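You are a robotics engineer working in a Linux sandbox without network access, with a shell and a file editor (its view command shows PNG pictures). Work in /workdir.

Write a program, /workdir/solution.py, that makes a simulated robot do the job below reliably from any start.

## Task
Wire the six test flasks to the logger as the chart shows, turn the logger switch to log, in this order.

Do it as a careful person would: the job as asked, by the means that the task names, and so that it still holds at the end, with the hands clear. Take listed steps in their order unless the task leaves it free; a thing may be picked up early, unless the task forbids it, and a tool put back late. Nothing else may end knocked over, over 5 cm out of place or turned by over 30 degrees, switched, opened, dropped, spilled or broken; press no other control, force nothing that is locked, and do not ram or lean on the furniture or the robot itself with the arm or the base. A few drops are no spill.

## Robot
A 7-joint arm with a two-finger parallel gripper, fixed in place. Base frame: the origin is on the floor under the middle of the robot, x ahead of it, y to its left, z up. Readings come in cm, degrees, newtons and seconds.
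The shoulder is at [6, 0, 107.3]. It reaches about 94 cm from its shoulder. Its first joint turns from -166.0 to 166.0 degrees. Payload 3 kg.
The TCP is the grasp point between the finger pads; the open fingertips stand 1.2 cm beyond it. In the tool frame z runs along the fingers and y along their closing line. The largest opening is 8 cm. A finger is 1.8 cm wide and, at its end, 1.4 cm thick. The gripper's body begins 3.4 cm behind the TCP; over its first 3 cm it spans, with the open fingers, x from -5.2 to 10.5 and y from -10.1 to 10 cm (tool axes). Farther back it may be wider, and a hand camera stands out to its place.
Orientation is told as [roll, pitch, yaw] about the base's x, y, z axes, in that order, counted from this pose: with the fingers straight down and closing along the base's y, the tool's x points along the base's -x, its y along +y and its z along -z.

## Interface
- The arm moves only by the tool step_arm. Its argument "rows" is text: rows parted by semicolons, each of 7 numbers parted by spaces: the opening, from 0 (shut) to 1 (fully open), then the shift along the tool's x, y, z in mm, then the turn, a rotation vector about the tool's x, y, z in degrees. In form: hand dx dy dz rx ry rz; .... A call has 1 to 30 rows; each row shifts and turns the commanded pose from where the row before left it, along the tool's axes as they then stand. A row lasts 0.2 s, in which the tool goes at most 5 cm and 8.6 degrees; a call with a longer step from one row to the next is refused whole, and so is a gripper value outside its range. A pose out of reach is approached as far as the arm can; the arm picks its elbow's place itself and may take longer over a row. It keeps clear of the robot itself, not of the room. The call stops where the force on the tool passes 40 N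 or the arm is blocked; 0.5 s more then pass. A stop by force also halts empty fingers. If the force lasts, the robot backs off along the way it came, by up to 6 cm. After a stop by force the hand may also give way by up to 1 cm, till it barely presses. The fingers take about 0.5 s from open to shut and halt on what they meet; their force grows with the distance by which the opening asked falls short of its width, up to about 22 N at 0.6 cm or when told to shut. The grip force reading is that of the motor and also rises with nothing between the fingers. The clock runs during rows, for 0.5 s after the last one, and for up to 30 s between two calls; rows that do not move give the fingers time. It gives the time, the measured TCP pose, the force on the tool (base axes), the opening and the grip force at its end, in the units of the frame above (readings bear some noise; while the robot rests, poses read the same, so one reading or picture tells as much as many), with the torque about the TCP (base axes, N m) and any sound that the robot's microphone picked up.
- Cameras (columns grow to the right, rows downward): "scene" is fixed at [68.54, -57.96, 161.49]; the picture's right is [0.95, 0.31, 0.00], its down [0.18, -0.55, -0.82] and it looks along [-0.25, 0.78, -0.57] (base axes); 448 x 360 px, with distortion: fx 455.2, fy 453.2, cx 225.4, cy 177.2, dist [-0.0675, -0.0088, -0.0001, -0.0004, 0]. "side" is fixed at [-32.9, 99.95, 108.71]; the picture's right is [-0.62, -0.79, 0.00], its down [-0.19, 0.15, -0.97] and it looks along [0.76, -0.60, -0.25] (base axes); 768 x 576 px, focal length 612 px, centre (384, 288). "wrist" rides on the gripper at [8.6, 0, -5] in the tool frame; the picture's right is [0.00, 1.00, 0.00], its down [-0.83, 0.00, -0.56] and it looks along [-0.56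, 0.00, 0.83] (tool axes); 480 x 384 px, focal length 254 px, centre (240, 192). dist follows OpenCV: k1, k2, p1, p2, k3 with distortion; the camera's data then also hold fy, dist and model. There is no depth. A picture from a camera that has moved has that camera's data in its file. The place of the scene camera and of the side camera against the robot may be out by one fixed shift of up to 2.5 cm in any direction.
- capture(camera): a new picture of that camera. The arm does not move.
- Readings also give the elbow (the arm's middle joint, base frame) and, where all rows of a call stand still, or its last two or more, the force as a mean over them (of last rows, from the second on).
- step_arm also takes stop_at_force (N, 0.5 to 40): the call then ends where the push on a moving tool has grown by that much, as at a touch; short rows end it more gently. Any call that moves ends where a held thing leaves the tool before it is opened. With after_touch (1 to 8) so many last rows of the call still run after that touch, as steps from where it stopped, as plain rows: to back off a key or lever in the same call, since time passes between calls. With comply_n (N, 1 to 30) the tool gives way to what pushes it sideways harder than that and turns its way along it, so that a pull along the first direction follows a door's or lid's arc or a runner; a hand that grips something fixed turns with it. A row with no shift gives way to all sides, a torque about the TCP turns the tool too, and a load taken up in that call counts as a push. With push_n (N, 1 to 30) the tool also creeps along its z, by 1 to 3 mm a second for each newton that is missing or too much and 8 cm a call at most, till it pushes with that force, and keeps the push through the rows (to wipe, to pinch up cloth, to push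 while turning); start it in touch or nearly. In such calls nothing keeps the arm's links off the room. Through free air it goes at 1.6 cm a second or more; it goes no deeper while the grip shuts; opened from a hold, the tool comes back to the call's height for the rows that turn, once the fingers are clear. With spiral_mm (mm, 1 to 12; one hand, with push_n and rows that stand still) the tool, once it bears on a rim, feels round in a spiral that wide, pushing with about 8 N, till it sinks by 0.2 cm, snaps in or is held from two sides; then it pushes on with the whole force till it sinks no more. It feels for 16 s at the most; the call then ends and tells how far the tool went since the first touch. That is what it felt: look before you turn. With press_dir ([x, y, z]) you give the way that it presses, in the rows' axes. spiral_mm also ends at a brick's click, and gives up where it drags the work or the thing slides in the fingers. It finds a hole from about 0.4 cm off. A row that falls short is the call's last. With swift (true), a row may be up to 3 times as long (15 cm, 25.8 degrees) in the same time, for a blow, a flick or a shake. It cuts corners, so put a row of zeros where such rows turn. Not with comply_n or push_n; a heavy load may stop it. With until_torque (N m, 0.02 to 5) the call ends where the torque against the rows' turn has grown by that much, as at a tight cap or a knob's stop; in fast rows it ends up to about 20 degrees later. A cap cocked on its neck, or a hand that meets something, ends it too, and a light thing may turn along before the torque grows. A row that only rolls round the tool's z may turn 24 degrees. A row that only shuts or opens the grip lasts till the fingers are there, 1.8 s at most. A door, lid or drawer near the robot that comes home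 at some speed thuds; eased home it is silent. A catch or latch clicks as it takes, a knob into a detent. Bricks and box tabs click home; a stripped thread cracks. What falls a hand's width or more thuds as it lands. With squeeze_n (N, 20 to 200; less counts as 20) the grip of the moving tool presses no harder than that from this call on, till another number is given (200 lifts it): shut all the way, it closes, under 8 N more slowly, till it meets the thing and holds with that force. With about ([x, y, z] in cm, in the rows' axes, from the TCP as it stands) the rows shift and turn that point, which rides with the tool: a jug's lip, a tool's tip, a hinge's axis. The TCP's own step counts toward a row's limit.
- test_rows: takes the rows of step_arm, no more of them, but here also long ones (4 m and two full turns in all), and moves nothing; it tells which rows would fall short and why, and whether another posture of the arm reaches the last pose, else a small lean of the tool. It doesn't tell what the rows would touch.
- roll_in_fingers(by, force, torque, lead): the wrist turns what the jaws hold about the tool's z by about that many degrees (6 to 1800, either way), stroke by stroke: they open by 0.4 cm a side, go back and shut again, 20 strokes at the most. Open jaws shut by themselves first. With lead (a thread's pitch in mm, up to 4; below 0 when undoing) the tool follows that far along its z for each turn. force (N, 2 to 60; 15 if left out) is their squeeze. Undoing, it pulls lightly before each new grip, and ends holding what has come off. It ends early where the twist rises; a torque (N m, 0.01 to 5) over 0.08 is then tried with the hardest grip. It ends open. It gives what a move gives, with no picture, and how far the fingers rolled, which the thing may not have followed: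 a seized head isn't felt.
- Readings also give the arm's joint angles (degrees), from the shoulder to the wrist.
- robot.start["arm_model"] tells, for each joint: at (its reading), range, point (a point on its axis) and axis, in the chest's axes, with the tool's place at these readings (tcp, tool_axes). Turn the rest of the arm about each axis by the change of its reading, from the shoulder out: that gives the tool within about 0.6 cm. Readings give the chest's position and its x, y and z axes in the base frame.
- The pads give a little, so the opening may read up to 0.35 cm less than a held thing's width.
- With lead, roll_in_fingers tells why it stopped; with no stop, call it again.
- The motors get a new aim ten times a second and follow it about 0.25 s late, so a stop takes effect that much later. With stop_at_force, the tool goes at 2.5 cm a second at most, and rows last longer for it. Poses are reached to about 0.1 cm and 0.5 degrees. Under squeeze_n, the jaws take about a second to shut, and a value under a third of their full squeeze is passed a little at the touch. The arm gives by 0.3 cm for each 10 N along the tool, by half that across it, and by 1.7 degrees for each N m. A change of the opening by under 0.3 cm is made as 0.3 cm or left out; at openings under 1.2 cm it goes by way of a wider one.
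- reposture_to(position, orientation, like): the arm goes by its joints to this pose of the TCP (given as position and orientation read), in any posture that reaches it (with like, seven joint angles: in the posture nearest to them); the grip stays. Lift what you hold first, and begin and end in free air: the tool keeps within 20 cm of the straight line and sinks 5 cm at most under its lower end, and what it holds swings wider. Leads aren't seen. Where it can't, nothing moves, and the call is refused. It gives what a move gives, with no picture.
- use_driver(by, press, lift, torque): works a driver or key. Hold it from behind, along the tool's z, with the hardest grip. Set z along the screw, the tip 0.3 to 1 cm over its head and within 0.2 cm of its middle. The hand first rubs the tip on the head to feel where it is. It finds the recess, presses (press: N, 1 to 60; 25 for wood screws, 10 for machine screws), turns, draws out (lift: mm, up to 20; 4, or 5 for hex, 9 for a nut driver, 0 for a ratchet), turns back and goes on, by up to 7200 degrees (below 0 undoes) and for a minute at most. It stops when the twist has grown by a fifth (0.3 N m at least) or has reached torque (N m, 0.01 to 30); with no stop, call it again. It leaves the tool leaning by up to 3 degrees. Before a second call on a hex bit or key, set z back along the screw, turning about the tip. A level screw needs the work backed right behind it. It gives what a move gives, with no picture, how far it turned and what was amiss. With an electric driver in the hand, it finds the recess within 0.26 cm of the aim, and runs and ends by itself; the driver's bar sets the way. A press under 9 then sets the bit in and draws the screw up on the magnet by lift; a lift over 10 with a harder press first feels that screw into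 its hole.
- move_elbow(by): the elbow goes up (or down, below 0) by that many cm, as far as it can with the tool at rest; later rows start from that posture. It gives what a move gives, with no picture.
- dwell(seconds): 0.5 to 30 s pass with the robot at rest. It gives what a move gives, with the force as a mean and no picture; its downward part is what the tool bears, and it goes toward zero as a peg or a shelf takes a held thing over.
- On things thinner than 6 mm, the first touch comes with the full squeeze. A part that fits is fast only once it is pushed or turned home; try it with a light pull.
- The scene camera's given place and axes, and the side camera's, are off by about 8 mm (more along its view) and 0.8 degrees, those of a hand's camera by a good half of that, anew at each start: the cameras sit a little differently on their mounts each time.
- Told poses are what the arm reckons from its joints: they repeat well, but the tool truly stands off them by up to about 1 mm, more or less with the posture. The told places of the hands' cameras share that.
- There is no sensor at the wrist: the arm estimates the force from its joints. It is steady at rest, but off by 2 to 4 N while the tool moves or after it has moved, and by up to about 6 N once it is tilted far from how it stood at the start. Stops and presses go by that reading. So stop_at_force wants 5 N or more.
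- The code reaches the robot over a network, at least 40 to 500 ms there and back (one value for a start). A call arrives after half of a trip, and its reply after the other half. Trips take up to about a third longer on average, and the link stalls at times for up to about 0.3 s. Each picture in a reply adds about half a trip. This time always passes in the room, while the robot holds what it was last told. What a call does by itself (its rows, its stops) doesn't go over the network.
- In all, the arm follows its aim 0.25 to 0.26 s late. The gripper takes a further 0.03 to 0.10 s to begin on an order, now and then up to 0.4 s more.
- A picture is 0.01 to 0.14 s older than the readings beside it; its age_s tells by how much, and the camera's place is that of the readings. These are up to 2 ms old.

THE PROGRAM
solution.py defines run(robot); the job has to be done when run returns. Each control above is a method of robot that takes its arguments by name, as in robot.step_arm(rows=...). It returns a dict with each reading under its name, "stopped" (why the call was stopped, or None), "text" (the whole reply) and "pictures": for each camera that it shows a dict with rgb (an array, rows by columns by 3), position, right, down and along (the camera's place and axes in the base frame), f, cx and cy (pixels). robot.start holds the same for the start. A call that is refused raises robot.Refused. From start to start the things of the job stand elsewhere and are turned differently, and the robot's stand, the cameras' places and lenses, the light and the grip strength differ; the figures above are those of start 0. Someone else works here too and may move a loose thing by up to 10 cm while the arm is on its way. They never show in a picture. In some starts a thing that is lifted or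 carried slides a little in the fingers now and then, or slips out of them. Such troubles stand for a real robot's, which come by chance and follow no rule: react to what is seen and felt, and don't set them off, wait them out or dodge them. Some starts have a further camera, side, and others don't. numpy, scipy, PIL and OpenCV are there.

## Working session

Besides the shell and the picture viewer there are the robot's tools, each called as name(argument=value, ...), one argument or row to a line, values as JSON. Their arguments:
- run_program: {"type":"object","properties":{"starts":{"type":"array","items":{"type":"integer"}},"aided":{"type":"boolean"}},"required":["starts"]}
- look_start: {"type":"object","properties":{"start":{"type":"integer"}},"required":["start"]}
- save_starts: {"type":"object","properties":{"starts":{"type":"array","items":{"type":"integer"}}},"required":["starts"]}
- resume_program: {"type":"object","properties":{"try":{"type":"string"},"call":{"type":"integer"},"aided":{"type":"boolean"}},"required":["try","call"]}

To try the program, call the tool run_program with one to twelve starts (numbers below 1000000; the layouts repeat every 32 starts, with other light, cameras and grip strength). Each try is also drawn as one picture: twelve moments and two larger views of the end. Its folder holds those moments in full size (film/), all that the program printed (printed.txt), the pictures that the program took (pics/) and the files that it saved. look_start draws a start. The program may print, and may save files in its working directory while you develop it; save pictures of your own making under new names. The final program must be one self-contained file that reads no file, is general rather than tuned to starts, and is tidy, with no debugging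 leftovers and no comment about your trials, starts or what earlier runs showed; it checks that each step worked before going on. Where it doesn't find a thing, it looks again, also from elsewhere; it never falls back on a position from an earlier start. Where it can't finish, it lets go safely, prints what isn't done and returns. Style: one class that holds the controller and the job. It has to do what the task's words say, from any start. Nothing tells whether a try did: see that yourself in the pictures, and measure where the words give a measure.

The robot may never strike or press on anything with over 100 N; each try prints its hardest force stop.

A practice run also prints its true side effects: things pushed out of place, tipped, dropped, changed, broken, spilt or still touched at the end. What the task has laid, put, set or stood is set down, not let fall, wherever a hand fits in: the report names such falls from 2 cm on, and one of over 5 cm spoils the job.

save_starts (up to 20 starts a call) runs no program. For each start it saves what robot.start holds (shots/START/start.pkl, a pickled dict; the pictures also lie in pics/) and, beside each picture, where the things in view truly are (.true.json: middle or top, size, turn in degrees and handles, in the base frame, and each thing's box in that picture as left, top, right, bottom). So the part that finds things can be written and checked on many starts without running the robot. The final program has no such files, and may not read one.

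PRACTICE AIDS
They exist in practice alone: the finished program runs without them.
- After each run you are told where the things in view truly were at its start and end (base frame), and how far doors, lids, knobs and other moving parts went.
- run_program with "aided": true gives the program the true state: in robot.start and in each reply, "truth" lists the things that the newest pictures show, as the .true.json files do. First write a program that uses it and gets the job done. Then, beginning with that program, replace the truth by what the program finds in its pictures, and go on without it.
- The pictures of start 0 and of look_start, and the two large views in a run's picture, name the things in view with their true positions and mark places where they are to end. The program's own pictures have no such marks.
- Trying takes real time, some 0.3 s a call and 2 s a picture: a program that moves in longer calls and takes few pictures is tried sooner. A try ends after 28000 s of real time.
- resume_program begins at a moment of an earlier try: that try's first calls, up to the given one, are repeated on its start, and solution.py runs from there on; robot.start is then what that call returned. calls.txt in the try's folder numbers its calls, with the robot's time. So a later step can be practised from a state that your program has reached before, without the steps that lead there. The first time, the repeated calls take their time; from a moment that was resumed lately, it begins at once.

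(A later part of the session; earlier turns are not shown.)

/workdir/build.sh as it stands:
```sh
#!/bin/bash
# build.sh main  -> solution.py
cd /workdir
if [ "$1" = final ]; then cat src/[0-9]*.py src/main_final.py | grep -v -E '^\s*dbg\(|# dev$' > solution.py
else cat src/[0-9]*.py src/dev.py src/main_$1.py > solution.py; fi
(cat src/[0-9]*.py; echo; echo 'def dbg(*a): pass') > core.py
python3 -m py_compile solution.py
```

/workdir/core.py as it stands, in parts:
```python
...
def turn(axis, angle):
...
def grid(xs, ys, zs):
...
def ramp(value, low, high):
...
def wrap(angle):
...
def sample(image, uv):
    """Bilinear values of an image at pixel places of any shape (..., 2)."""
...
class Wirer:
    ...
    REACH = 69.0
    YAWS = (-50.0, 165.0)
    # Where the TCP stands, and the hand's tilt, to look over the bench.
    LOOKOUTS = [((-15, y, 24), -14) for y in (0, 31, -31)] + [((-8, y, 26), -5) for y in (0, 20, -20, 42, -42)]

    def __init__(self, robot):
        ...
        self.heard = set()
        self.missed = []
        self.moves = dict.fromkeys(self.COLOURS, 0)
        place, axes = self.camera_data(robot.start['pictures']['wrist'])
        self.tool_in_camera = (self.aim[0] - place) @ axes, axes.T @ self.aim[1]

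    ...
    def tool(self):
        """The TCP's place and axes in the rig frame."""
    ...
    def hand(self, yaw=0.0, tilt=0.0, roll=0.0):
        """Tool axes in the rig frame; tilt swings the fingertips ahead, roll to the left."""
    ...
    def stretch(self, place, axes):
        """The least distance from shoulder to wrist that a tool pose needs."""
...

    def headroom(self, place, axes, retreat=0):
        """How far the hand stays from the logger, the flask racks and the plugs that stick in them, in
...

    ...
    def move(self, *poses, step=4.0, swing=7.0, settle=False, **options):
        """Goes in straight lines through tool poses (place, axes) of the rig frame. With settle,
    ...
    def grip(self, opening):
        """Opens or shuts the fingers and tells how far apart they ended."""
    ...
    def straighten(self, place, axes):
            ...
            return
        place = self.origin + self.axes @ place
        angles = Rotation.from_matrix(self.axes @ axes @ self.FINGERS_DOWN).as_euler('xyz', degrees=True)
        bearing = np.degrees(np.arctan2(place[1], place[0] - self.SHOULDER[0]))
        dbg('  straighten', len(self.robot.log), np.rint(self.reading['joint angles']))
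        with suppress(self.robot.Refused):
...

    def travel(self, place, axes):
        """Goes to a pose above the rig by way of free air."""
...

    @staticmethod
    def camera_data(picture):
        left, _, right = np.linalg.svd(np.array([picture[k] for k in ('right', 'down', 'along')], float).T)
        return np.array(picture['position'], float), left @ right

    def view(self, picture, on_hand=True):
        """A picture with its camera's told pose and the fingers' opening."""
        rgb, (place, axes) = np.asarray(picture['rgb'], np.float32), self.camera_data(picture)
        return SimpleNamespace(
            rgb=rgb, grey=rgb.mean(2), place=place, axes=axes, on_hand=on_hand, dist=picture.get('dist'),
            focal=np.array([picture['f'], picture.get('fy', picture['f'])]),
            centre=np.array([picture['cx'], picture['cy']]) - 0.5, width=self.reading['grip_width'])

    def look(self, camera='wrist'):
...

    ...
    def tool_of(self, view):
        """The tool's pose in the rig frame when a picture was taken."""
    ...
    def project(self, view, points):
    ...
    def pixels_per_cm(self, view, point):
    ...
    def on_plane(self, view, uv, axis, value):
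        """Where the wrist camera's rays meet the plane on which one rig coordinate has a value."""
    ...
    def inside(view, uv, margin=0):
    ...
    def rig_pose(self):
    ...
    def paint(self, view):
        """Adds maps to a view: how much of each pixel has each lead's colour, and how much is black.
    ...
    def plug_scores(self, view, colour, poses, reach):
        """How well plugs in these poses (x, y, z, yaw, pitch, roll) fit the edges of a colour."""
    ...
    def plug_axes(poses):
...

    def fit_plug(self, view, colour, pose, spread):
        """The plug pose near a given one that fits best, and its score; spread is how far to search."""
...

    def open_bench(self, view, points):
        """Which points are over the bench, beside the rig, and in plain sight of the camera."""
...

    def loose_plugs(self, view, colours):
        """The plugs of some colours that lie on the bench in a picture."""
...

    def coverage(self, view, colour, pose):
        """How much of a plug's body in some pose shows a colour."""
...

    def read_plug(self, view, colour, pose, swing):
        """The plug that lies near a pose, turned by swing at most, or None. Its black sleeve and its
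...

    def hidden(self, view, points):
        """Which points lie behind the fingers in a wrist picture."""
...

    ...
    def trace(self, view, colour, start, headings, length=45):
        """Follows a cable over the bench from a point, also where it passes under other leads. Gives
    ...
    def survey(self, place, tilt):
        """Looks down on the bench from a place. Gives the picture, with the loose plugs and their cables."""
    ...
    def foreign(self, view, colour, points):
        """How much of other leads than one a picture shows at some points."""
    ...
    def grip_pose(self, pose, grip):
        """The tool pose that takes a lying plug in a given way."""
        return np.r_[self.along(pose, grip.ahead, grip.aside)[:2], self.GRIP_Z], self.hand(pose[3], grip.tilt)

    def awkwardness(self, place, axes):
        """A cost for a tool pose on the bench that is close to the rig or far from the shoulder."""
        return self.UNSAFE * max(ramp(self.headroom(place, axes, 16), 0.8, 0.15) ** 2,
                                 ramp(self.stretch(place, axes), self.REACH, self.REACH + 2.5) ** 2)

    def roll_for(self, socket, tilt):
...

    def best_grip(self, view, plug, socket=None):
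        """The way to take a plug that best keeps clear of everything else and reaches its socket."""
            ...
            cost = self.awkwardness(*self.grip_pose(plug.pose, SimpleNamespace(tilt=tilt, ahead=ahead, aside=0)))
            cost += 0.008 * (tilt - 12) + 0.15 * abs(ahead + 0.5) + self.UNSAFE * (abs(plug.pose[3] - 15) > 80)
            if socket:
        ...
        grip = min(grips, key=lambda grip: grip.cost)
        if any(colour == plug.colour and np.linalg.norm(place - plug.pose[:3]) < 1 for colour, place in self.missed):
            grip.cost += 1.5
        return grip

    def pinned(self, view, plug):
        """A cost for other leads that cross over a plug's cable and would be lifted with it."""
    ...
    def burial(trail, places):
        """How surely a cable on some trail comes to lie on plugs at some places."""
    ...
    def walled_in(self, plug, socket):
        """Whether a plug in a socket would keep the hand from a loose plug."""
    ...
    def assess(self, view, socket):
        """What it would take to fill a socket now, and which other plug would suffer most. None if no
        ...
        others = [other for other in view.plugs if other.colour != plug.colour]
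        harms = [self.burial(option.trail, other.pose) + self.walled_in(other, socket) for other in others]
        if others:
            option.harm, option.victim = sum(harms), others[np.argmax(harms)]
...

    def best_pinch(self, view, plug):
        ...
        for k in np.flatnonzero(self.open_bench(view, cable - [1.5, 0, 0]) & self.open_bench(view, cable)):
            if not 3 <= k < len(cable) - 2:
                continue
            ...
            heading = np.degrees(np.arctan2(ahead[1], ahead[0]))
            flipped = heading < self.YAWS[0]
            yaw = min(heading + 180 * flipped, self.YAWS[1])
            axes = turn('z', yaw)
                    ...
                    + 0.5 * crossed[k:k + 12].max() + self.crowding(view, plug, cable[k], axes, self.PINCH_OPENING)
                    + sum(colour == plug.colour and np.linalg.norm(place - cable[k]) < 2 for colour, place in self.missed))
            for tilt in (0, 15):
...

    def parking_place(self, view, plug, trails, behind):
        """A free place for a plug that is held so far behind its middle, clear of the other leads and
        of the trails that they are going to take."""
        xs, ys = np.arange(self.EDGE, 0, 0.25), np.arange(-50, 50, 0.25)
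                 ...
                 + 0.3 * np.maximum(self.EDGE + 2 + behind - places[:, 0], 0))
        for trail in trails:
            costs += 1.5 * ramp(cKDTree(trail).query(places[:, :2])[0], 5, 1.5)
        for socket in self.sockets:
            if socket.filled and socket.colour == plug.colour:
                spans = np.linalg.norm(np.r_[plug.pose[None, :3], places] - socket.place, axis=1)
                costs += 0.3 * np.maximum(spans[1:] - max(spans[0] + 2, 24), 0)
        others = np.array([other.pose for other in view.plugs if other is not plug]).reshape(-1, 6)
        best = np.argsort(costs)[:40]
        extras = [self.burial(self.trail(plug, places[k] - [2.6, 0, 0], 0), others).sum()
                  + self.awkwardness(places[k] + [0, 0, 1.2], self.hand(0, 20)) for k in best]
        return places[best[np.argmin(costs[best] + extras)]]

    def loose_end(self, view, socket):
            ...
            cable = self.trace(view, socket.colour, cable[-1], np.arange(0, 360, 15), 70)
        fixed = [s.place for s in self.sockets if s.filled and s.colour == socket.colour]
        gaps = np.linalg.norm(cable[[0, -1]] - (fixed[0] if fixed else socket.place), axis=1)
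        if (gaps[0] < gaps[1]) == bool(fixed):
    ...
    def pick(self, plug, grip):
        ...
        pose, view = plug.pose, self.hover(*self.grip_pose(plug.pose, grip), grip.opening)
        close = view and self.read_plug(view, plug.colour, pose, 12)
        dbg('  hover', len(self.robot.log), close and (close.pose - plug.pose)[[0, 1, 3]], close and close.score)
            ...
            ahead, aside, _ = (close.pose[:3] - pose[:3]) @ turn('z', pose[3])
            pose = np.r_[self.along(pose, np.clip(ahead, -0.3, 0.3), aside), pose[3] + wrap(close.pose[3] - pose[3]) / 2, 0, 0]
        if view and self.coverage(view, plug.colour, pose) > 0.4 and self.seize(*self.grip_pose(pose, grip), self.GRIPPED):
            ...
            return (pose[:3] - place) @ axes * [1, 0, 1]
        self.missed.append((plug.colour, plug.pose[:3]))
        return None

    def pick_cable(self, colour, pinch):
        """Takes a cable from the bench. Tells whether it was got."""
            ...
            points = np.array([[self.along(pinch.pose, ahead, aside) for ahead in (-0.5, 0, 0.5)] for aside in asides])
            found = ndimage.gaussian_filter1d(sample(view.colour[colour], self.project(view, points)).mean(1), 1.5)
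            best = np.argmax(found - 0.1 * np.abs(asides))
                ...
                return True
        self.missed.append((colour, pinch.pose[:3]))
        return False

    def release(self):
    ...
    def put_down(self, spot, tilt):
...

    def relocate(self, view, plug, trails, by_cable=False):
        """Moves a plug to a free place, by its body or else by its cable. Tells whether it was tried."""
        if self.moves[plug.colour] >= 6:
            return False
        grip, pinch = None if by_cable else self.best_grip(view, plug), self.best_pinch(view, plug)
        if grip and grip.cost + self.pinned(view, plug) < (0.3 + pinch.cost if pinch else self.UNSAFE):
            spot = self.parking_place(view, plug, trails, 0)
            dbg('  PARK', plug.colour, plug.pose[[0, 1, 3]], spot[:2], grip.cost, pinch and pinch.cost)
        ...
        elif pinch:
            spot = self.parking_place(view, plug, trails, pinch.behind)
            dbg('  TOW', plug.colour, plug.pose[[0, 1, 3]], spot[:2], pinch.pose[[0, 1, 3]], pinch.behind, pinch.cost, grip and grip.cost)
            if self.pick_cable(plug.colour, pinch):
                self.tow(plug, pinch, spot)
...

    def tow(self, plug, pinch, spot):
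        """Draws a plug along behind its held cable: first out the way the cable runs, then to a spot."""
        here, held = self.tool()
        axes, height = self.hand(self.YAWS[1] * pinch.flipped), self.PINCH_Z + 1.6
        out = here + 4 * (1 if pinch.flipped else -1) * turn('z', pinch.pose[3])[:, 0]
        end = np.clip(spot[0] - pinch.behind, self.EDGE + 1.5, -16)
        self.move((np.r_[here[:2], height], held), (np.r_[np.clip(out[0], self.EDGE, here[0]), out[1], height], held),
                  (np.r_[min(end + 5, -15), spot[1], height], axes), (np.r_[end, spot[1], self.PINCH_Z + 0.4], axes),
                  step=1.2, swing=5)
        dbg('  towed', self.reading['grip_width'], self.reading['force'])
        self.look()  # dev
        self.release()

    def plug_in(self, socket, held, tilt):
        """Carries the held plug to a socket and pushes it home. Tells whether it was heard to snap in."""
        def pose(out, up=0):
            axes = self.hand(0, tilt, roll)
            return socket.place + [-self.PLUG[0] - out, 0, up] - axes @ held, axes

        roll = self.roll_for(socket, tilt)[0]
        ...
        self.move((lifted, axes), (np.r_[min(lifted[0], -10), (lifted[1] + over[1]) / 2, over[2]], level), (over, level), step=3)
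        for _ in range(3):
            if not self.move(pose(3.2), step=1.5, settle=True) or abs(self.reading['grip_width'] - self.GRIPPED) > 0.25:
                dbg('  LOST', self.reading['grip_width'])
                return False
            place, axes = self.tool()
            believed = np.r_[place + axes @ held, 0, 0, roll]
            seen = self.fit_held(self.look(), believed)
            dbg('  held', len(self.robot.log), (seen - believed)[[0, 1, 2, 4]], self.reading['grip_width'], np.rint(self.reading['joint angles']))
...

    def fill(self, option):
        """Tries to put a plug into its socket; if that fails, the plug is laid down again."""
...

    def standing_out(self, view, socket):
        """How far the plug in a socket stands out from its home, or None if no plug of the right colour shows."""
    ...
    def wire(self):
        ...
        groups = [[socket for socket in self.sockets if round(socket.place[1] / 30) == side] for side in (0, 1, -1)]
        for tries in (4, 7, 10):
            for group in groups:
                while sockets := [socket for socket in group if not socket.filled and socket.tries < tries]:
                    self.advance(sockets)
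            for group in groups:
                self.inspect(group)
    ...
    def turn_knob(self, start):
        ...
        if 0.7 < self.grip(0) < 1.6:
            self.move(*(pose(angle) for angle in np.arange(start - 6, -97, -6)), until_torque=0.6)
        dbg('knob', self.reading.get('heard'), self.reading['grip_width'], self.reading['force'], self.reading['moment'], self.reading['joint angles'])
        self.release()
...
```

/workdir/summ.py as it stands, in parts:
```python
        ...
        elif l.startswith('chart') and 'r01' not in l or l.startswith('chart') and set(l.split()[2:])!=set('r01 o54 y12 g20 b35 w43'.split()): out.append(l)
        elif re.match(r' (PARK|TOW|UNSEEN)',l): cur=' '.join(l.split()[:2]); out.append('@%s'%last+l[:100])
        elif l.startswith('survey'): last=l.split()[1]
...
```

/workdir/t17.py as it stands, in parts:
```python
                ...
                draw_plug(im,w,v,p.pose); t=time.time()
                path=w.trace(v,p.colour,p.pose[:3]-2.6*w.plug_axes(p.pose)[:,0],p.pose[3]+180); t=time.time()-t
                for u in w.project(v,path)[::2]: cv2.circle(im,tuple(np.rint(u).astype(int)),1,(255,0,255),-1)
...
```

View /workdir/v/a.png

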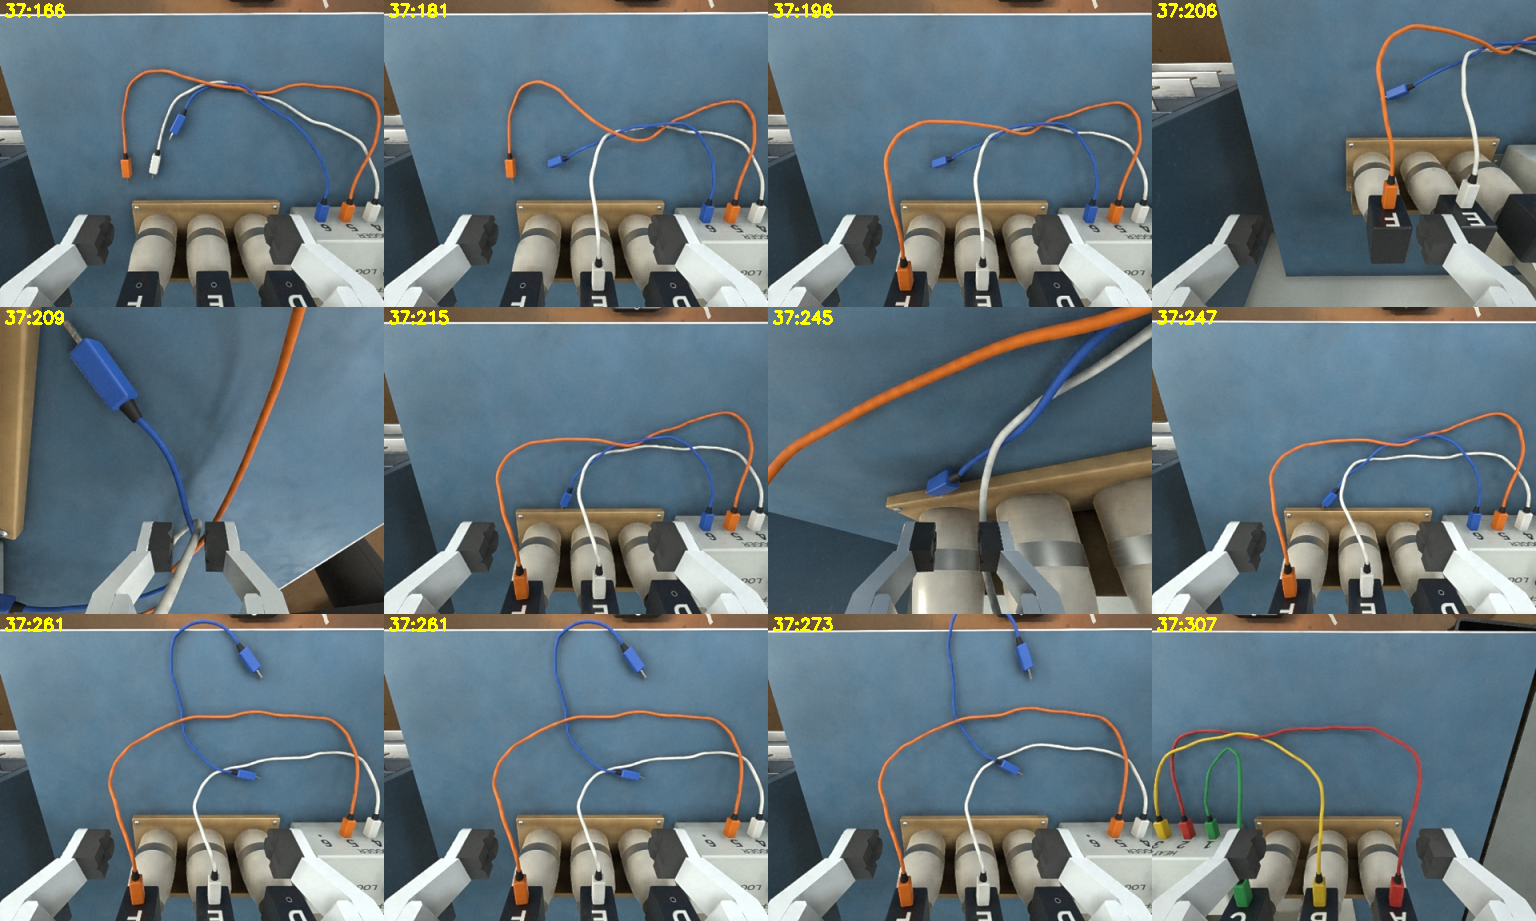

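```bash
cd /workdir; python3 - <<'E'
def edit(p,*pairs):
    s=open(p).read()
    for a,b in pairs:
        assert s.count(a)==1,(p,a,s.count(a))
        s=s.replace(a,b)
    open(p,'w').write(s)
def between(p,a,b,new):
    s=open(p).read(); i=s.index(a); j=s.index(b,i) if b else len(s)
    open(p,'w').write(s[:i]+new+s[j:])

edit('src/00_head.py',("    YAWS = (-50.0, 165.0)\n","    MOST_YAW = 165.0\n"),
     ("        self.missed = []\n","        self.missed = []\n        self.doubt = None\n"))
edit('src/10_motion.py',("    def headroom(",'''    def bearing(self, place):
        """The direction of a point of the rig frame from the shoulder, in the base frame."""
        x, y, _ = self.origin + self.axes @ place - self.SHOULDER
        return np.degrees(np.arctan2(y, x))

    def least_yaw(self, place):
        """How far clockwise the last joint lets the hand turn at a place."""
        return self.bearing(place) - self.rig_pose()[3] - 105

    def headroom('''),
 ("""        place = self.origin + self.axes @ place
        angles""","""        bearing, place = self.bearing(place), self.origin + self.axes @ place
        angles"""),
 ("        bearing = np.degrees(np.arctan2(place[1], place[0] - self.SHOULDER[0]))\n",""))

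between('src/40_plugs.py','    def fit_plug','    def open_bench','''    def fit_plug(self, views, colour, pose, spread):
        """The plug pose near a given one that fits some pictures best, and its score; spread is how far to search."""
        random, scale = np.random.default_rng(0), self.pixels_per_cm(views[0], pose[:3])
        poses = np.array([pose], float)
        for shrink in (1, 0.5, 0.25, 0.12, 0.06, 0.03):
            tried = poses[random.integers(len(poses), size=260 * len(views) ** 2)]
            poses = np.vstack([poses, tried + random.uniform(-1, 1, tried.shape) * spread * shrink])
            scores = np.mean([self.plug_scores(view, colour, poses, max(0.45 * shrink * scale, 1.8)) for view in views], 0)
            poses = poses[np.argsort(-scores)[:6]]
        return poses[0], scores.max()

''')
between('src/40_plugs.py','    def loose_plugs','    def coverage','''    def loose_colour(self, view, colour, cells):
        """How much a picture shows of a colour at some points of the open bench, leaving out plugs in sockets."""
        found = sample(view.colour[colour], self.project(view, cells)) * self.open_bench(view, cells)
        for socket in self.sockets:
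            if socket.filled and socket.colour == colour:
                plug = self.project(view, socket.place - grid([1, 2.5, 4, 5.5], [0], [0]))
                for behind in self.on_plane(view, plug, 2, self.PLUG[2]):
                    found[np.linalg.norm(cells - behind, axis=-1) < 1.5] = 0
        return found

    def loose_plugs(self, view, colours):
        """The plugs of some colours that lie on the bench in a picture."""
        xs, ys = np.arange(self.EDGE, 8, 0.2), np.arange(-56, 56, 0.2)
        cells, plugs = grid(xs, ys, [self.PLUG[2]]).reshape(len(xs), len(ys), 3), []
        for colour in colours:
            blobs = cv2.GaussianBlur(self.loose_colour(view, colour, cells), (0, 0), 3.2)
            peaks = (blobs > 0.3) & (blobs >= cv2.dilate(blobs, np.ones((9, 9))))
            found = [self.read_plug([view], colour, np.r_[centre, 0, 0, 0], [0.8, 0.8, 0, 90, 0, 0])
                     for centre in cells[peaks][np.argsort(-blobs[peaks])[:6]]]
            for plug in sorted(filter(None, found), key=lambda plug: -plug.score):
                if all(np.linalg.norm(plug.pose[:3] - other.pose[:3]) > 1.2 for other in plugs):
                    plugs.append(plug)
        return plugs

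    def hanging_plug(self, views, colour, side):
        """The plug of a colour at whatever height and slant, from pictures taken side by side, or None."""
        cells, votes = grid(np.arange(-26, -1.5, 0.35), side + np.arange(-20, 20, 0.35), np.arange(0.6, 13, 0.5)), 0
        for view in views:
            pixels = np.dstack(np.indices(view.grey.shape)[::-1])
            found = self.loose_colour(view, colour, self.on_plane(view, pixels, 2, self.PLUG[2]))
            votes = votes + sample(cv2.GaussianBlur(found, (0, 0), 5), self.project(view, cells))
        return self.read_plug(views, colour, np.r_[cells[votes.argmax()], 0, 0, 0], [0.8, 0.8, 1, 90, 70, 0])

''')
between('src/40_plugs.py','    def read_plug','    def hidden','''    def read_plug(self, views, colour, pose, spread):
        """The plug that some pictures show near a pose, or None. Its black sleeve and its cable tell the
        tail from the pin."""
        pose, score = self.fit_plug(views, colour, pose, np.array(spread))
        way, tails = self.plug_axes(pose)[:, 0], np.zeros(2)
        for view, (end, sense) in product(views, enumerate((1, -1))):
            sleeve, cable = (self.project(view, pose[:3] - sense * np.outer(along, way))
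                             for along in ([2.0, 2.2, 2.4], [3.0, 3.3, 3.6]))
            tails[end] += (ramp(sample(view.grey, sleeve) / self.bench.mean(), 0.95, 0.6).mean()
                           + sample(view.colour[colour], cable).mean()) / len(views)
        way = way if tails[0] >= tails[1] else -way
        pose[3:5] = np.degrees([np.arctan2(way[1], way[0]), np.arcsin(way[2])])
        whole = self.inside(views[0], self.project(views[0], pose[:3] + np.outer([-2.6, 2.6], way)), 4).all()
        if whole and score > 0.4 and tails.max() > 0.6 and np.mean([self.coverage(view, colour, pose) for view in views]) > 0.5:
            return SimpleNamespace(colour=colour, pose=pose, score=score)
        return None

''')

P='src/50_plan.py'
edit(P,('''        """The tool pose that takes a lying plug in a given way."""
        return np.r_[self.along(pose, grip.ahead, grip.aside)[:2], self.GRIP_Z], self.hand(pose[3], grip.tilt)
''','''        """The tool pose that takes a plug in a given way."""
        place = pose[:3] + self.plug_axes(pose) @ [grip.ahead, grip.aside, 0.8]
        return np.maximum(place, [-np.inf, -np.inf, self.GRIP_Z]), self.hand(pose[3], grip.tilt + pose[4])
'''),
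('''        """A cost for a tool pose on the bench that is close to the rig or far from the shoulder."""
        return self.UNSAFE * max(ramp(self.headroom(place, axes, 16), 0.8, 0.15) ** 2,
                                 ramp(self.stretch(place, axes), self.REACH, self.REACH + 2.5) ** 2)
''','''        """A cost for a tool pose that is close to the rig, far from the shoulder or turned too far round."""
        yaw = np.degrees(np.arctan2(-axes[0, 1], axes[1, 1]))
        return self.UNSAFE * max(ramp(self.headroom(place, axes, 16), 0.8, 0.15) ** 2,
                                 ramp(self.stretch(place, axes), self.REACH, self.REACH + 2.5) ** 2,
                                 not self.least_yaw(place) <= yaw < self.MOST_YAW + 1)
'''),
(" + self.UNSAFE * (abs(plug.pose[3] - 15) > 80)"," + 0.4 * ramp(abs(plug.pose[3]), 60, 160)"),
("""        if any(colour == plug.colour and np.linalg.norm(place - plug.pose[:3]) < 1 for colour, place in self.missed):
            grip.cost += 1.5
""","""        grip.cost += 1.2 * self.misses(plug.colour, plug.pose, 1)
"""),
("    def best_grip(",'''    def misses(self, colour, place, within):
        """How often the fingers have failed to get a lead near a place."""
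        return sum(colour == missed and np.linalg.norm(where - place[:3]) < within for missed, where in self.missed)

    def best_grip('''),
("""                    + sum(colour == plug.colour and np.linalg.norm(place - cable[k]) < 2 for colour, place in self.missed))""",
 """                    + self.misses(plug.colour, cable[k], 2))"""),
("    @staticmethod\n    def trail(",'''    @staticmethod
    def hoisting(cable, socket, upper, on_top=1):
        """How surely a plug is left hanging because its own cable, the upper one, crosses a cable that
        is lifted to a socket."""
        gaps, nearest = cKDTree(cable[:, :2]).query(upper[:, :2])
        behind = np.r_[0, np.linalg.norm(np.diff(upper, axis=0), axis=1).cumsum()]
        lifted = ramp(0.5 * nearest / socket.place[2], 3, 1.5)
        return (on_top * ramp(gaps, 0.8, 0.5) * lifted * ramp(behind, 22, 12)).max()

    @staticmethod
    def trail('''),
("""        harms = [self.burial(option.trail, other.pose) + self.walled_in(other, socket) for other in others]
""","""        harms = [self.burial(option.trail, other.pose) + self.walled_in(other, socket) + 1.5 * self.hoisting(
            plug.cable, socket, other.cable, ramp(self.foreign(view, other.colour, other.cable), 0.6, 0.3)) for other in others]
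"""),
("            if not 3 <= k < len(cable) - 2:","            if not 3 <= k < min(len(cable) - 2, 32):"),
("heading < self.YAWS[0]","heading < self.least_yaw(cable[k])"),("self.YAWS[1])","self.MOST_YAW)"),
("def parking_place(self, view, plug, trails, behind):","def parking_place(self, view, plug, rivals, behind):"),
("of the trails that they are going to take.","of the trails that its rivals are going to take."),
("""        for trail in trails:
            costs += 1.5 * ramp(cKDTree(trail).query(places[:, :2])[0], 5, 1.5)
        for socket in self.sockets:
            if socket.filled and socket.colour == plug.colour:
                spans = np.linalg.norm(np.r_[plug.pose[None, :3], places] - socket.place, axis=1)
                costs += 0.3 * np.maximum(spans[1:] - max(spans[0] + 2, 24), 0)
""","""        for rival in rivals:
            costs += 1.5 * ramp(cKDTree(rival.trail).query(places[:, :2])[0], 5, 1.5)
        for anchor in self.anchors(plug.colour):
            spans = np.linalg.norm(np.r_[plug.pose[None, :3], places] - anchor, axis=1)
            costs += 0.3 * np.maximum(spans[1:] - max(spans[0] + 2, 24), 0)
"""),
("""        best = np.argsort(costs)[:40]
        extras = [self.burial(self.trail(plug, places[k] - [2.6, 0, 0], 0), others).sum()
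                  + self.awkwardness(places[k] + [0, 0, 1.2], self.hand(0, 20)) for k in best]
        return places[best[np.argmin(costs[best] + extras)]]
""","""        best = np.argsort(costs)[:120]
        for k in best:
            trail = self.trail(plug, places[k] - [2.6, 0, 0], 0)
            costs[k] += (self.burial(trail, others).sum() + self.awkwardness(places[k] + [0, 0, 1.2], self.hand(0, 20))
                         + 0.6 * sum(self.hoisting(rival.plug.cable, rival.socket, trail) for rival in rivals))
        return places[best[costs[best].argmin()]]
"""),
("    def parking_place(",'''    def anchors(self, colour):
        """Where a lead is plugged in."""
        return [socket.place for socket in self.sockets if socket.filled and socket.colour == colour]

    def parking_place('''),
("        fixed = [s.place for s in self.sockets if s.filled and s.colour == socket.colour]\n","        fixed = self.anchors(socket.colour)\n"),
)

J='src/60_job.py'
edit(J,("self.read_plug(view, plug.colour, pose, 12)","self.read_plug([view], plug.colour, pose, [0.8, 0.8, 0, 12, 0, 0])"),
("pose[3] + wrap(close.pose[3] - pose[3]) / 2, 0, 0]","pose[3] + wrap(close.pose[3] - pose[3]) / 2, pose[4:]]"),
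("""        self.missed.append((plug.colour, plug.pose[:3]))
""","""        self.missed.append((plug.colour, plug.pose[:3]))
        self.doubt = plug
"""),
("def pick_cable(self, colour, pinch):","def pick_cable(self, plug, pinch):"),
("sample(view.colour[colour], self.project(view, points)).mean(1), 1.5)","sample(view.colour[plug.colour], self.project(view, points)).mean(1), 1.5)"),
("""        self.missed.append((colour, pinch.pose[:3]))
""","""        self.missed.append((plug.colour, pinch.pose[:3]))
        self.doubt = plug
"""),
("self.pick_cable(plug.colour, pinch)","self.pick_cable(plug, pinch)"),
("def relocate(self, view, plug, trails, by_cable=False)","def relocate(self, view, plug, rivals, by_cable=False)"),
("""        if self.moves[plug.colour] >= 6:
            return False
""",""),
("self.parking_place(view, plug, trails, 0)","self.parking_place(view, plug, rivals, 0)"),
("self.parking_place(view, plug, trails, pinch.behind)","self.parking_place(view, plug, rivals, pinch.behind)"),
("""            self.move(*(pose(angle) for angle in np.arange(start - 6, -97, -6)), until_torque=0.6)
""","""            self.move(*map(pose, np.r_[np.arange(start - 6, -80, -6), np.arange(-80, -95, -1.5)]), until_torque=0.6)
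"""),
("""        for tries in (4, 7, 10):
            for group in groups:
                while sockets := [socket for socket in group if not socket.filled and socket.tries < tries]:
                    self.advance(sockets)
""","""        for _ in range(3):
            for group in groups:
                for _ in range(8 + 2 * len(group)):
                    sockets = [socket for socket in group if not socket.filled]
                    if not sockets or not self.advance(sockets):
                        break
"""))
between(J,'    def tow(','    def plug_in','''    def tow(self, plug, pinch, spot):
        """Draws a plug along behind its held cable: first out the way the cable runs, then to a spot, but
        never so far as to tug at the lead's other end."""
        here, held = self.tool()
        axes, height = self.hand(self.MOST_YAW * pinch.flipped), self.PINCH_Z + 1.6
        out = here + 4 * (1 if pinch.flipped else -1) * turn('z', pinch.pose[3])[:, 0]
        end = np.clip(spot[0] - pinch.behind, self.EDGE + 1.5, -16)
        way = np.array([here[:2], [np.clip(out[0], self.EDGE, here[0]), out[1]], [min(end + 5, -15), spot[1]], [end, spot[1]]])
        for anchor in self.anchors(plug.colour):
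            tail = anchor[:2] - [4.1, 0]
            length = 0.85 * (0.5 * len(plug.cable) + 2.6 - pinch.behind + np.linalg.norm(plug.cable[-1, :2] - tail))
            spans = np.linalg.norm(way - tail, axis=1, keepdims=True)
            way = tail + (way - tail) * np.minimum(max(length, spans[0, 0]) / spans, 1)
            dbg('  leash', length, spans.ravel())
        self.move(*zip(np.c_[way, [height, height, height, self.PINCH_Z + 0.4]], (held, held, axes, axes)), step=1.2, swing=5)
        dbg('  towed', self.reading['grip_width'], self.reading['force'])
        self.release()

''')
between(J,'    def fill(','    def standing_out','''    def fill(self, socket, plug, grip):
        """Tries to put a plug into its socket; if that fails, the plug is laid down again."""
        dbg('--', plug.colour, socket.name, 'try', socket.tries, {k: round(float(v), 2) for k, v in vars(grip).items()})
        socket.tries += 1
        held = self.pick(plug, grip)
        if held is not None:
            socket.filled = grip.tilt < 30 and self.plug_in(socket, held, grip.tilt)
            if socket.filled:
                self.release()
            elif self.reading['grip_width'] < 0.15:
                self.release()
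                self.inspect([socket])
            else:
                self.put_down(np.r_[min(plug.pose[0], -11), plug.pose[1]], 12)
        return True

    def catch(self, sockets, side):
        """Seeks a plug for one of some sockets that does not lie flat but hangs from other leads or leans
        on something, and tries to plug it in. Tells whether there was one."""
        self.opening, views = 8, []
        for aside in (0, 9, -9):
            self.travel((-10, np.clip(side, -32, 32) + aside, 25), self.hand(0, -8))
            views.append(self.paint(self.look()))
        for socket in sockets:
            plug = self.hanging_plug(views, socket.colour, side)
            dbg('  STEREO', len(self.robot.log), socket.colour, plug and plug.pose, plug and plug.score)
            if not plug or (plug.pose[2] < 1.1 and abs(plug.pose[4]) < 12) or self.misses(plug.colour, plug.pose, 1) > 1:
                continue
            grips = [SimpleNamespace(tilt=tilt, ahead=-0.5, aside=0, opening=3) for tilt in range(10, 100, 6)]
            costs = [self.awkwardness(*self.grip_pose(plug.pose, grip)) + 0.01 * grip.tilt
                     + self.UNSAFE * (abs(grip.tilt + plug.pose[4]) > 38) for grip in grips]
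            if min(costs) < self.UNSAFE:
                return self.fill(socket, plug, grips[np.argmin(costs)])
        return False

    def steps(self, view, sockets):
        """What could be done towards filling some sockets, best first: plugging in, or moving a plug that
        is hard to get at or in the way. Each step tells whether it could be tried."""
        options, steps = list(filter(None, (self.assess(view, socket) for socket in sockets))), []
        for option in options:
            if option.grip.cost < self.UNSAFE:
                steps.append((option.delay + option.trouble + option.harm,
                              partial(self.fill, option.socket, option.plug, option.grip)))
            plug, effort = (option.victim, option.trouble) if option.harm > option.trouble else (option.plug, 0)
            effort += 0.65 + 0.6 * self.pinned(view, plug) + 0.2 * self.moves[plug.colour]
            rivals = [other for other in options if other.plug is not plug]
            steps.append((option.delay + effort, partial(self.relocate, view, plug, rivals)))
        return [step for _, step in sorted(steps, key=lambda step: step[0])]

    def advance(self, sockets):
        """Tries one step towards filling some sockets, looking from one place after another till there is
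        one. A plug that has just been missed may be off the bench. Tells whether a step was found."""
        doubt, self.doubt = self.doubt, None
        if doubt and self.catch([socket for socket in sockets if socket.colour == doubt.colour], doubt.pose[1]):
            return True
        side, views = np.mean([socket.place[1] for socket in sockets]), []
        for place, tilt in sorted(self.LOOKOUTS, key=lambda lookout: (lookout[1], abs(lookout[0][1] - side))):
            views.append(self.survey(place, tilt))
            if any(step() for step in self.steps(views[-1], sockets)) or (len(views) < 3 and self.catch(sockets, place[1])):
                return True
        ends = [(view, self.loose_end(view, socket)) for socket in sockets for view in views[:3]]
        ends.sort(key=lambda end: 20 * self.moves[end[1].colour] - len(end[1].cable))
        dbg('  UNSEEN', [(end.colour, len(end.cable)) for _, end in ends])
        return any(self.relocate(view, end, [], by_cable=True) for view, end in ends)

''')
edit('t17.py',("p.pose[3]+180)","[p.pose[3]+180])"))
edit('summ.py',("(PARK|TOW|UNSEEN)","(PARK|TOW|UNSEEN|STEREO)"))
E
./build.sh job; cat > t24.py <<'E'
from t17 import *
import core
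core.dbg=lambda *a:print(*[np.round(x,2) if isinstance(x,(np.ndarray,float)) else x for x in a])
run='013_start37'
w,out=state(run)
v=at(w,out,166); v.plugs=w.loose_plugs(v,['blue','white','orange'])
for p in v.plugs: p.cable=w.trace(v,p.colour,w.along(p.pose,-2.6),[p.pose[3]+180])
for st in w.steps(v,[s for s in w.sockets if not s.filled]): print(st.func.__name__,st.args[1].colour)
V=[at(w,out,c) for c in (196,202,204,206)]
for x in V: print(x.call,np.round(w.tool_of(x)[0]))
t=time.time(); p=w.hanging_plug([V[0],V[2],V[3]],'blue',-28); print(p,time.time()-t)
print(w.hanging_plug([V[0],V[2],V[3]],'white',-28))
ims=[]
for x in (V[0],V[2],V[3]):
    im=bgr(x); u=w.project(x,p.pose[:3]).astype(int); im=cv2.resize(im,None,fx=4,fy=4,interpolation=cv2.INTER_CUBIC); draw_plug(im,w,x,p.pose,k=4); ims.append(im[4*u[1]-120:4*u[1]+120,4*u[0]-150:4*u[0]+150].copy())
cv2.imwrite('v/a.png',mont(ims,3,1,['']*3))
E
rm v/a.png; python3 t24.py
```

```text
    blue grip 0.29 pinned 0.52 harm 0.90 white delay 0.25 #v
    white grip 0.00 pinned 0.25 harm 1.55 blue delay 0.23 #v
    orange grip 0.09 pinned 0.01 harm 3.82 white delay 0.27 #v
relocate white
relocate blue
relocate white
fill blue
fill white
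fill orange
196 [-15. -31.  24.]
202 [ -8. -20.  26.]
204 [-8. -0. 26.]
206 [ -8. -42.  26.]
None 3.0703744888305664
NoneTraceback (most recent call last):
  File "/workdir/t24.py", line 15, in <module>
    im=bgr(x); u=w.project(x,p.pose[:3]).astype(int); im=cv2.resize(im,None,fx=4,fy=4,interpolation=cv2.INTER_CUBIC); draw_plug(im,w,x,p.pose,k=4); ims.append(im[4*u[1]-120:4*u[1]+120,4*u[0]-150:4*u[0]+150].copy())
                             ^^^^^^
AttributeError: 'NoneType' object has no attribute 'pose'
```

View /workdir/v/a.png

```text
The path /workdir/v/a.png does not exist. Please provide a valid path.
```

```bash
cd /workdir; cat > ed.py <<'E'
def edit(p,*pairs):
    s=open(p).read()
    for a,b in pairs:
        assert s.count(a)==1,(p,a,s.count(a))
        s=s.replace(a,b)
    open(p,'w').write(s)
def between(p,a,b,new):
    s=open(p).read(); i=s.index(a); j=s.index(b,i) if b else len(s)
    open(p,'w').write(s[:i]+new+s[j:])
E
python3 - <<'E'
from ed import *
P='src/50_plan.py'
between(P,"    @staticmethod\n    def hoisting","    @staticmethod\n    def trail(",'''    @staticmethod
    def hoisting(cable, socket, upper, covered=1):
        """How surely a plug is left hanging because its cable, the upper one, covers a cable that is lifted
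        to a socket."""
        gaps, nearest = cKDTree(upper[:, :2]).query(cable[:, :2])
        behind = np.r_[0, np.linalg.norm(np.diff(upper, axis=0), axis=1).cumsum()][nearest]
        lifted = ramp(0.5 * np.arange(len(cable)) / socket.place[2], 3, 1.5)
        return (covered * ramp(gaps, 0.8, 0.5) * lifted * ramp(behind, 22, 12)).max()

''')
edit(P,("""        harms = [self.burial(option.trail, other.pose) + self.walled_in(other, socket) + 1.5 * self.hoisting(
            plug.cable, socket, other.cable, ramp(self.foreign(view, other.colour, other.cable), 0.6, 0.3)) for other in others]
""","""        harms = []
        for other in others:
            covered = ramp(sample(view.colour[other.colour], self.project(view, plug.cable)), 0.3, 0.6)
            harms.append(self.burial(option.trail, other.pose) + self.walled_in(other, socket)
                         + 1.5 * self.hoisting(plug.cable, socket, other.cable, covered))
"""))
edit('src/40_plugs.py',("        if whole and score > 0.4 and","        if len(views) > 1: dbg('   fit', pose, score, tails, whole, '#v')  # dev\n        if whole and score > 0.4 and"))
edit('t24.py',("ims=[]\n","ims=[]\np=p or SimpleNamespace(pose=LAST[0])\n"),("core.dbg=lambda *a:print(*[np.round(x,2) if isinstance(x,(np.ndarray,float)) else x for x in a])","""LAST=[]
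def d(*a):
    print(*[np.round(x,2) if isinstance(x,(np.ndarray,float)) else x for x in a])
    if a[0]=='   fit': LAST.append(a[1])
core.dbg=d"""))
E
./build.sh job; python3 t24.py
```

```text
    blue grip 0.29 pinned 0.52 harm 0.00 white delay 0.25 #v
    white grip 0.00 pinned 0.25 harm 1.50 blue delay 0.23 #v
    orange grip 0.09 pinned 0.01 harm 2.07 blue delay 0.27 #v
fill blue
relocate blue
relocate blue
relocate blue
fill white
fill orange
196 [-15. -31.  24.]
202 [ -8. -20.  26.]
204 [-8. -0. 26.]
206 [ -8. -42.  26.]
   fit [ -9.62 -33.93   1.36 -66.27 -11.48   0.  ] 0.32 [0.49 0.04] True #v
None 1.7366182804107666
   fit [-17.29 -49.18  11.33   3.91   7.19   0.  ] 0.21 [0.31 0.14] False #v
None
```

View /workdir/v/a.png

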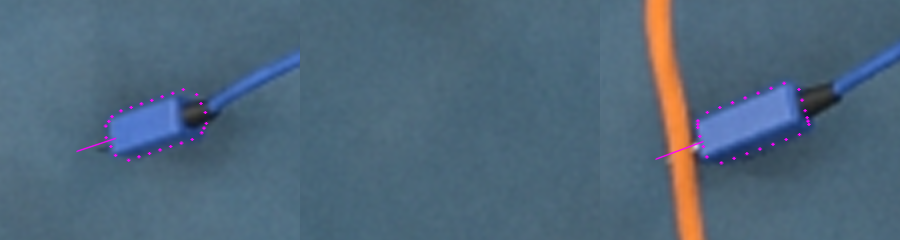

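```bash
cd /workdir; sed -i 's/V\[0\],V\[2\],V\[3\]/V[0],V[1],V[3]/g' t24.py; sed -i 's/^cv2.imwrite.*//' t24.py; cat >> t24.py <<'E'
for x in (V[0],V[1],V[3]):
    im=painted(x); u=w.project(x,p.pose[:3]).astype(int); im=cv2.resize(im,None,fx=4,fy=4,interpolation=cv2.INTER_CUBIC); ims.append(im[4*u[1]-120:4*u[1]+120,4*u[0]-150:4*u[0]+150].copy())
cv2.imwrite('v/a.png',mont(ims,3,1,['']*6))
print(w.bench, V[0].rgb[tuple(w.project(V[0],p.pose[:3]).astype(int)[::-1])])
E
python3 t24.py | tail -5
```

```text
namespace(colour='blue', pose=array([ -9.60919416, -34.0765975 ,   1.50897093, -54.4279265 ,
       -39.92585399,   0.        ]), score=np.float64(0.4428225195435256)) 3.092994451522827
   fit [-10.79 -28.74  11.38   7.76  48.23   0.  ] 0.21 [0.53 0.35] True #v
None
[ 79.06319  106.38909  124.099976] [ 83. 122. 204.]
```

View /workdir/v/a.png

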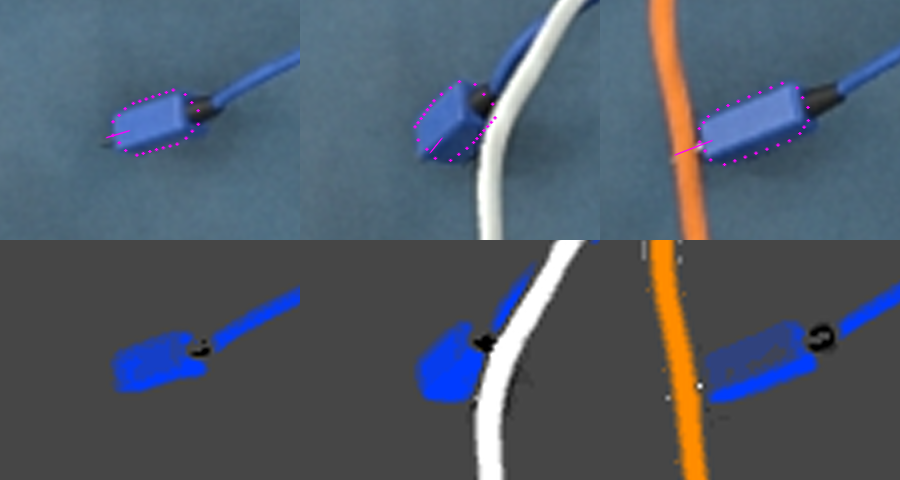

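```bash
cd /workdir; python3 - <<'E'
from ed import *
edit('src/40_plugs.py',("        pose[3:5] = np.degrees([np.arctan2(way[1], way[0]), np.arcsin(way[2])])\n","        pose[3:] = np.degrees([np.arctan2(way[1], way[0]), np.arcsin(way[2]), 0])\n"),
("[0.8, 0.8, 1, 90, 70, 0]","[0.8, 0.8, 1, 90, 70, 45]"),
("        if whole and score > 0.4 and tails.max() > 0.6 and np.mean([self.coverage(view, colour, pose) for view in views]) > 0.5:\n",
 "        covered = np.mean([self.coverage(view, colour, pose) for view in views])\n        if whole and score > 0.45 - 0.05 * len(views) and tails.max() > 0.6 and covered > 0.5:\n"))
E
cat > mkresume.py <<'E'
# mkresume.py run call [empty socket names...] : builds a solution.py that resumes at a survey's capture call
from t17 import *
import os
run,call=sys.argv[1],int(sys.argv[2])
w,out=state(run); at(w,out,call)
for s in w.sockets:
    if s.name in sys.argv[3:]: s.filled=False
open('src/main_resume.py','w').write(f'''
def run(robot):
    rec = Recorder(robot)
    try:
        w = Wirer(rec)
        w.origin, w.axes, w.mount, w.bench = (np.array(v) for v in {[x.tolist() for x in (w.origin,w.axes,w.mount,w.bench)]})
        w.find_rig = lambda: [0, [0]]
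        w.read_chart = lambda v: [SimpleNamespace(colour=c, name=n, place=np.array(p), filled=f, tries=0) for c, n, p, f in {[(s.colour,s.name,s.place.tolist(),s.filled) for s in w.sockets]}]
        w.work()
    finally:
        rec.save()
''')
os.system('./build.sh resume'); print([s.name for s in w.sockets if not s.filled])
E
./build.sh job; python3 t24.py | tail -6 | head -4; python3 mkresume.py 013_start37 196; sed -n 195,197p runs/013_start37/calls.txt | cut -c1-100
```

```text
   fit [ -9.68 -34.09   1.79 -46.65 -43.08   0.  ] 0.53 [0.68 0.52] True #v
namespace(colour='blue', pose=array([ -9.68294492, -34.09180783,   1.78671738, -46.6492323 ,
       -43.08394105,   0.        ]), score=np.float64(0.5286477343805794)) 3.05814790725708
   fit [-10.56 -28.54  10.91   3.38  47.61   0.  ] 0.29 [0.83 0.09] True #v
['flask D']
195 381.4 s step_arm
196 381.7 s capture
197 385.3 s step_arm
```

```bash
cd /workdir; sed -i 's/score > 0.45 - 0.05 \* len(views)/score > 0.4/' src/40_plugs.py; python3 mkresume.py 013_start37 196
```

```text
['flask D']
```

resume_program(
  try="013_start37",
  call=196,
)

```text
start 37: the program ran to its end; ended at 559 s after 88 calls; force stops 2, the hardest at 48 N; side effects: none; picture: runs/014_start37/film.png
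truly, at the start (base frame, cm): red lead middle [16.9, 58.0, 73.4]; red plug middle [14.7, 82.6, 73.6], turned -49.0 degrees; red plug middle [40.1, 52.5, 73.6], turned -50.0 degrees; yellow lead middle [20.5, 52.0, 73.2]; yellow plug middle [22.4, 71.1, 73.6], turned -59.0 degrees; yellow plug middle [38.4, 44.5, 73.6], turned -62.0 degrees; green lead middle [17.1, 55.0, 73.5]; green plug middle [15.1, 69.5, 73.6], turned -42.0 degrees; green plug middle [30.5, 52.8, 73.6], turned -42.0 degrees; blue lead middle [48.2, 24.5, 73.5]; blue plug middle [62.0, 21.9, 73.7], turned -47.0 degrees; blue plug middle [46.8, 38.8, 73.7], turned -46.0 degrees; white lead middle [50.9, 29.2, 73.2]; white plug middle [69.5, 24.1, 73.6], turned -52.0 degrees; white plug middle [50.2, 48.4, 73.6], turned -52.0 degrees; orange lead middle [49.2, 25.7, 73.3]
truly, at the end (base frame, cm): red lead middle [22.9, 63.2, 77.3]; red plug middle [22.2, 81.6, 88.0], turned -45.0 degrees; red plug middle [44.1, 59.7, 77.0], turned -45.0 degrees; yellow lead middle [29.0, 59.7, 77.9]; yellow plug middle [28.2, 75.6, 88.0], turned -45.0 degrees; yellow plug middle [47.0, 56.9, 77.0], turned -45.0 degrees; green lead middle [30.5, 59.9, 80.4]; green plug middle [34.2, 69.6, 88.0], turned -45.0 degrees; green plug middle [41.3, 62.5, 77.0], turned -45.0 degrees; blue lead middle [53.3, 38.1, 82.1]; blue plug middle [62.5, 41.3, 88.0], turned -45.0 degrees; blue plug middle [55.3, 48.3, 77.0], turned -45.0 degrees; white lead middle [55.9, 35.8, 76.6]; white plug middle [68.4, 35.2, 87.9], turned -45.0 degrees; white plug middle [49.7, 53.9, 77.0], turned -44.0 degrees; orange lead middle [56.4, 32.1, 83.0]
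All six flasks are wired and the logger is switched to LOG.
```

```bash
cd /workdir; ./build.sh job; grep -v -E 'stop #.*changed|straighten|->| out .* sleeve' runs/014_start37/dbg.txt | cut -c1-150 | sed 's/  */ /g' | head -50; python3 show.py v/a.png 4 0.7 - 014_start37:4,10,14,18,24,30,36,42
```

```text
survey 2 
 fit [ -9.63 -33.98 1.65 -53.61 -37.6 0. ] 0.49 [1.35 0.13] True #v
 STEREO 8 blue [ -9.63 -33.98 1.65 -53.61 -37.6 0. ] 0.49
-- blue flask D try 0 {'tilt': 58.0, 'ahead': -0.5, 'aside': 0.0, 'opening': 3.0}
 hover 11 None None
 fit [ -4.09 -32.33 0.8 -27.49 -22.87 0. ] 0.6 [1.32 0.3 ] True #v
 STEREO 17 blue [ -4.09 -32.33 0.8 -27.49 -22.87 0. ] 0.6
survey 19 bl(-4.1,-32.3,-30)0.62
 blue grip 3.48 pinned 0.74 harm 0.00 None delay 0.24 #v
 TOW blue [ -4.14 -32.32 -29.96] [-10. -33.] [-10.97 -26.56 -41.96] 9.1 1.66 3.48
 pinch 22 -0.9 0.78396374
 down [-0.01 0.02 0.03] [-1.7, -0.9, 0.8]
 leash 35.89 [18.78 17.91 25.45 27.46]
 [stop #26] stopped in row 19: the force on the tool passed its limit at 48 N (the
 towed 0.39 [-1.9, 4.7, 1.4]
survey 30 bl(-6.0,-25.6,33)0.73
 blue grip 1.45 pinned 0.33 harm 0.00 None delay 0.26 #v
 TOW blue [ -5.97 -25.63 33.35] [-10. -33.] [ -9.29 -28. 29.58] 4.1 1.01 1.45
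 pinch 33 0.0 0.7991059
 down [ 0.14 -0.11 0.61] [-0.9, -1.5, 2.6]
 BAD GRIP 1.56 0.61
 fit [ -5.29 -24.81 0.61 43.83 -0.57 0. ] 0.78 [1.92 0. ] True #v
 STEREO 42 blue [ -5.29 -24.81 0.61 43.83 -0.57 0. ] 0.78
survey 44 bl(-5.3,-24.8,45)0.78
 blue grip 3.03 pinned 0.33 harm 0.00 None delay 0.25 #v
 TOW blue [ -5.3 -24.8 44.71] [-20. -26.] [-11.42 -28.92 8.71] 7.6 0.79 3.03
 pinch 47 -0.1 0.85379636
 down [ 0.01 -0.01 -0.01] [-1.6, -1.0, -2.3]
 leash 38.31 [20.37 22.62 24.46 28.43]
 [stop #51] stopped in row 18: the force on the tool passed its limit at 42 N (the
 towed 0.23 [2.2, 6.4, 0.8]
survey 55 bl(-17.1,-22.1,27)0.77
 blue grip 0.07 pinned 0.80 harm 0.00 None delay 0.37 #v
-- blue flask D try 1 {'tilt': 12.0, 'ahead': -0.5, 'aside': 0.0, 'opening': 2.4, 'cost': 0.07}
 hover 58 [ 0.07 0.03 -0.31] 0.56
 down [ 0.02 -0.02 0.01] [-1.1, -1.1, 1.2]
 held score 0.3 #v
 held 64 [ 0.23 -0.08 -0.02 6.67] 1.22 [ 22. 29. 13. 111. -8. 29. -5.]
 push [ 0.09 0.09 -0.03] [-1.6, -1.8, -0.5] snap
inspect 71 
inspect 74 
inspect 77 
RESULT [] tries 2 moves 3
knob at 79 0 200.91951
 [stop #83] stopped in row 23: the torque grew by the amount asked; the commanded 
knob click 1.17 [0.1, -0.1, 0.0] [0.12, 0.27, 0.08] [55.7, 51.9, -4.9, 76.2, 3.4, 43.6, 95.6]
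knob at 87 -90 166.55696
```

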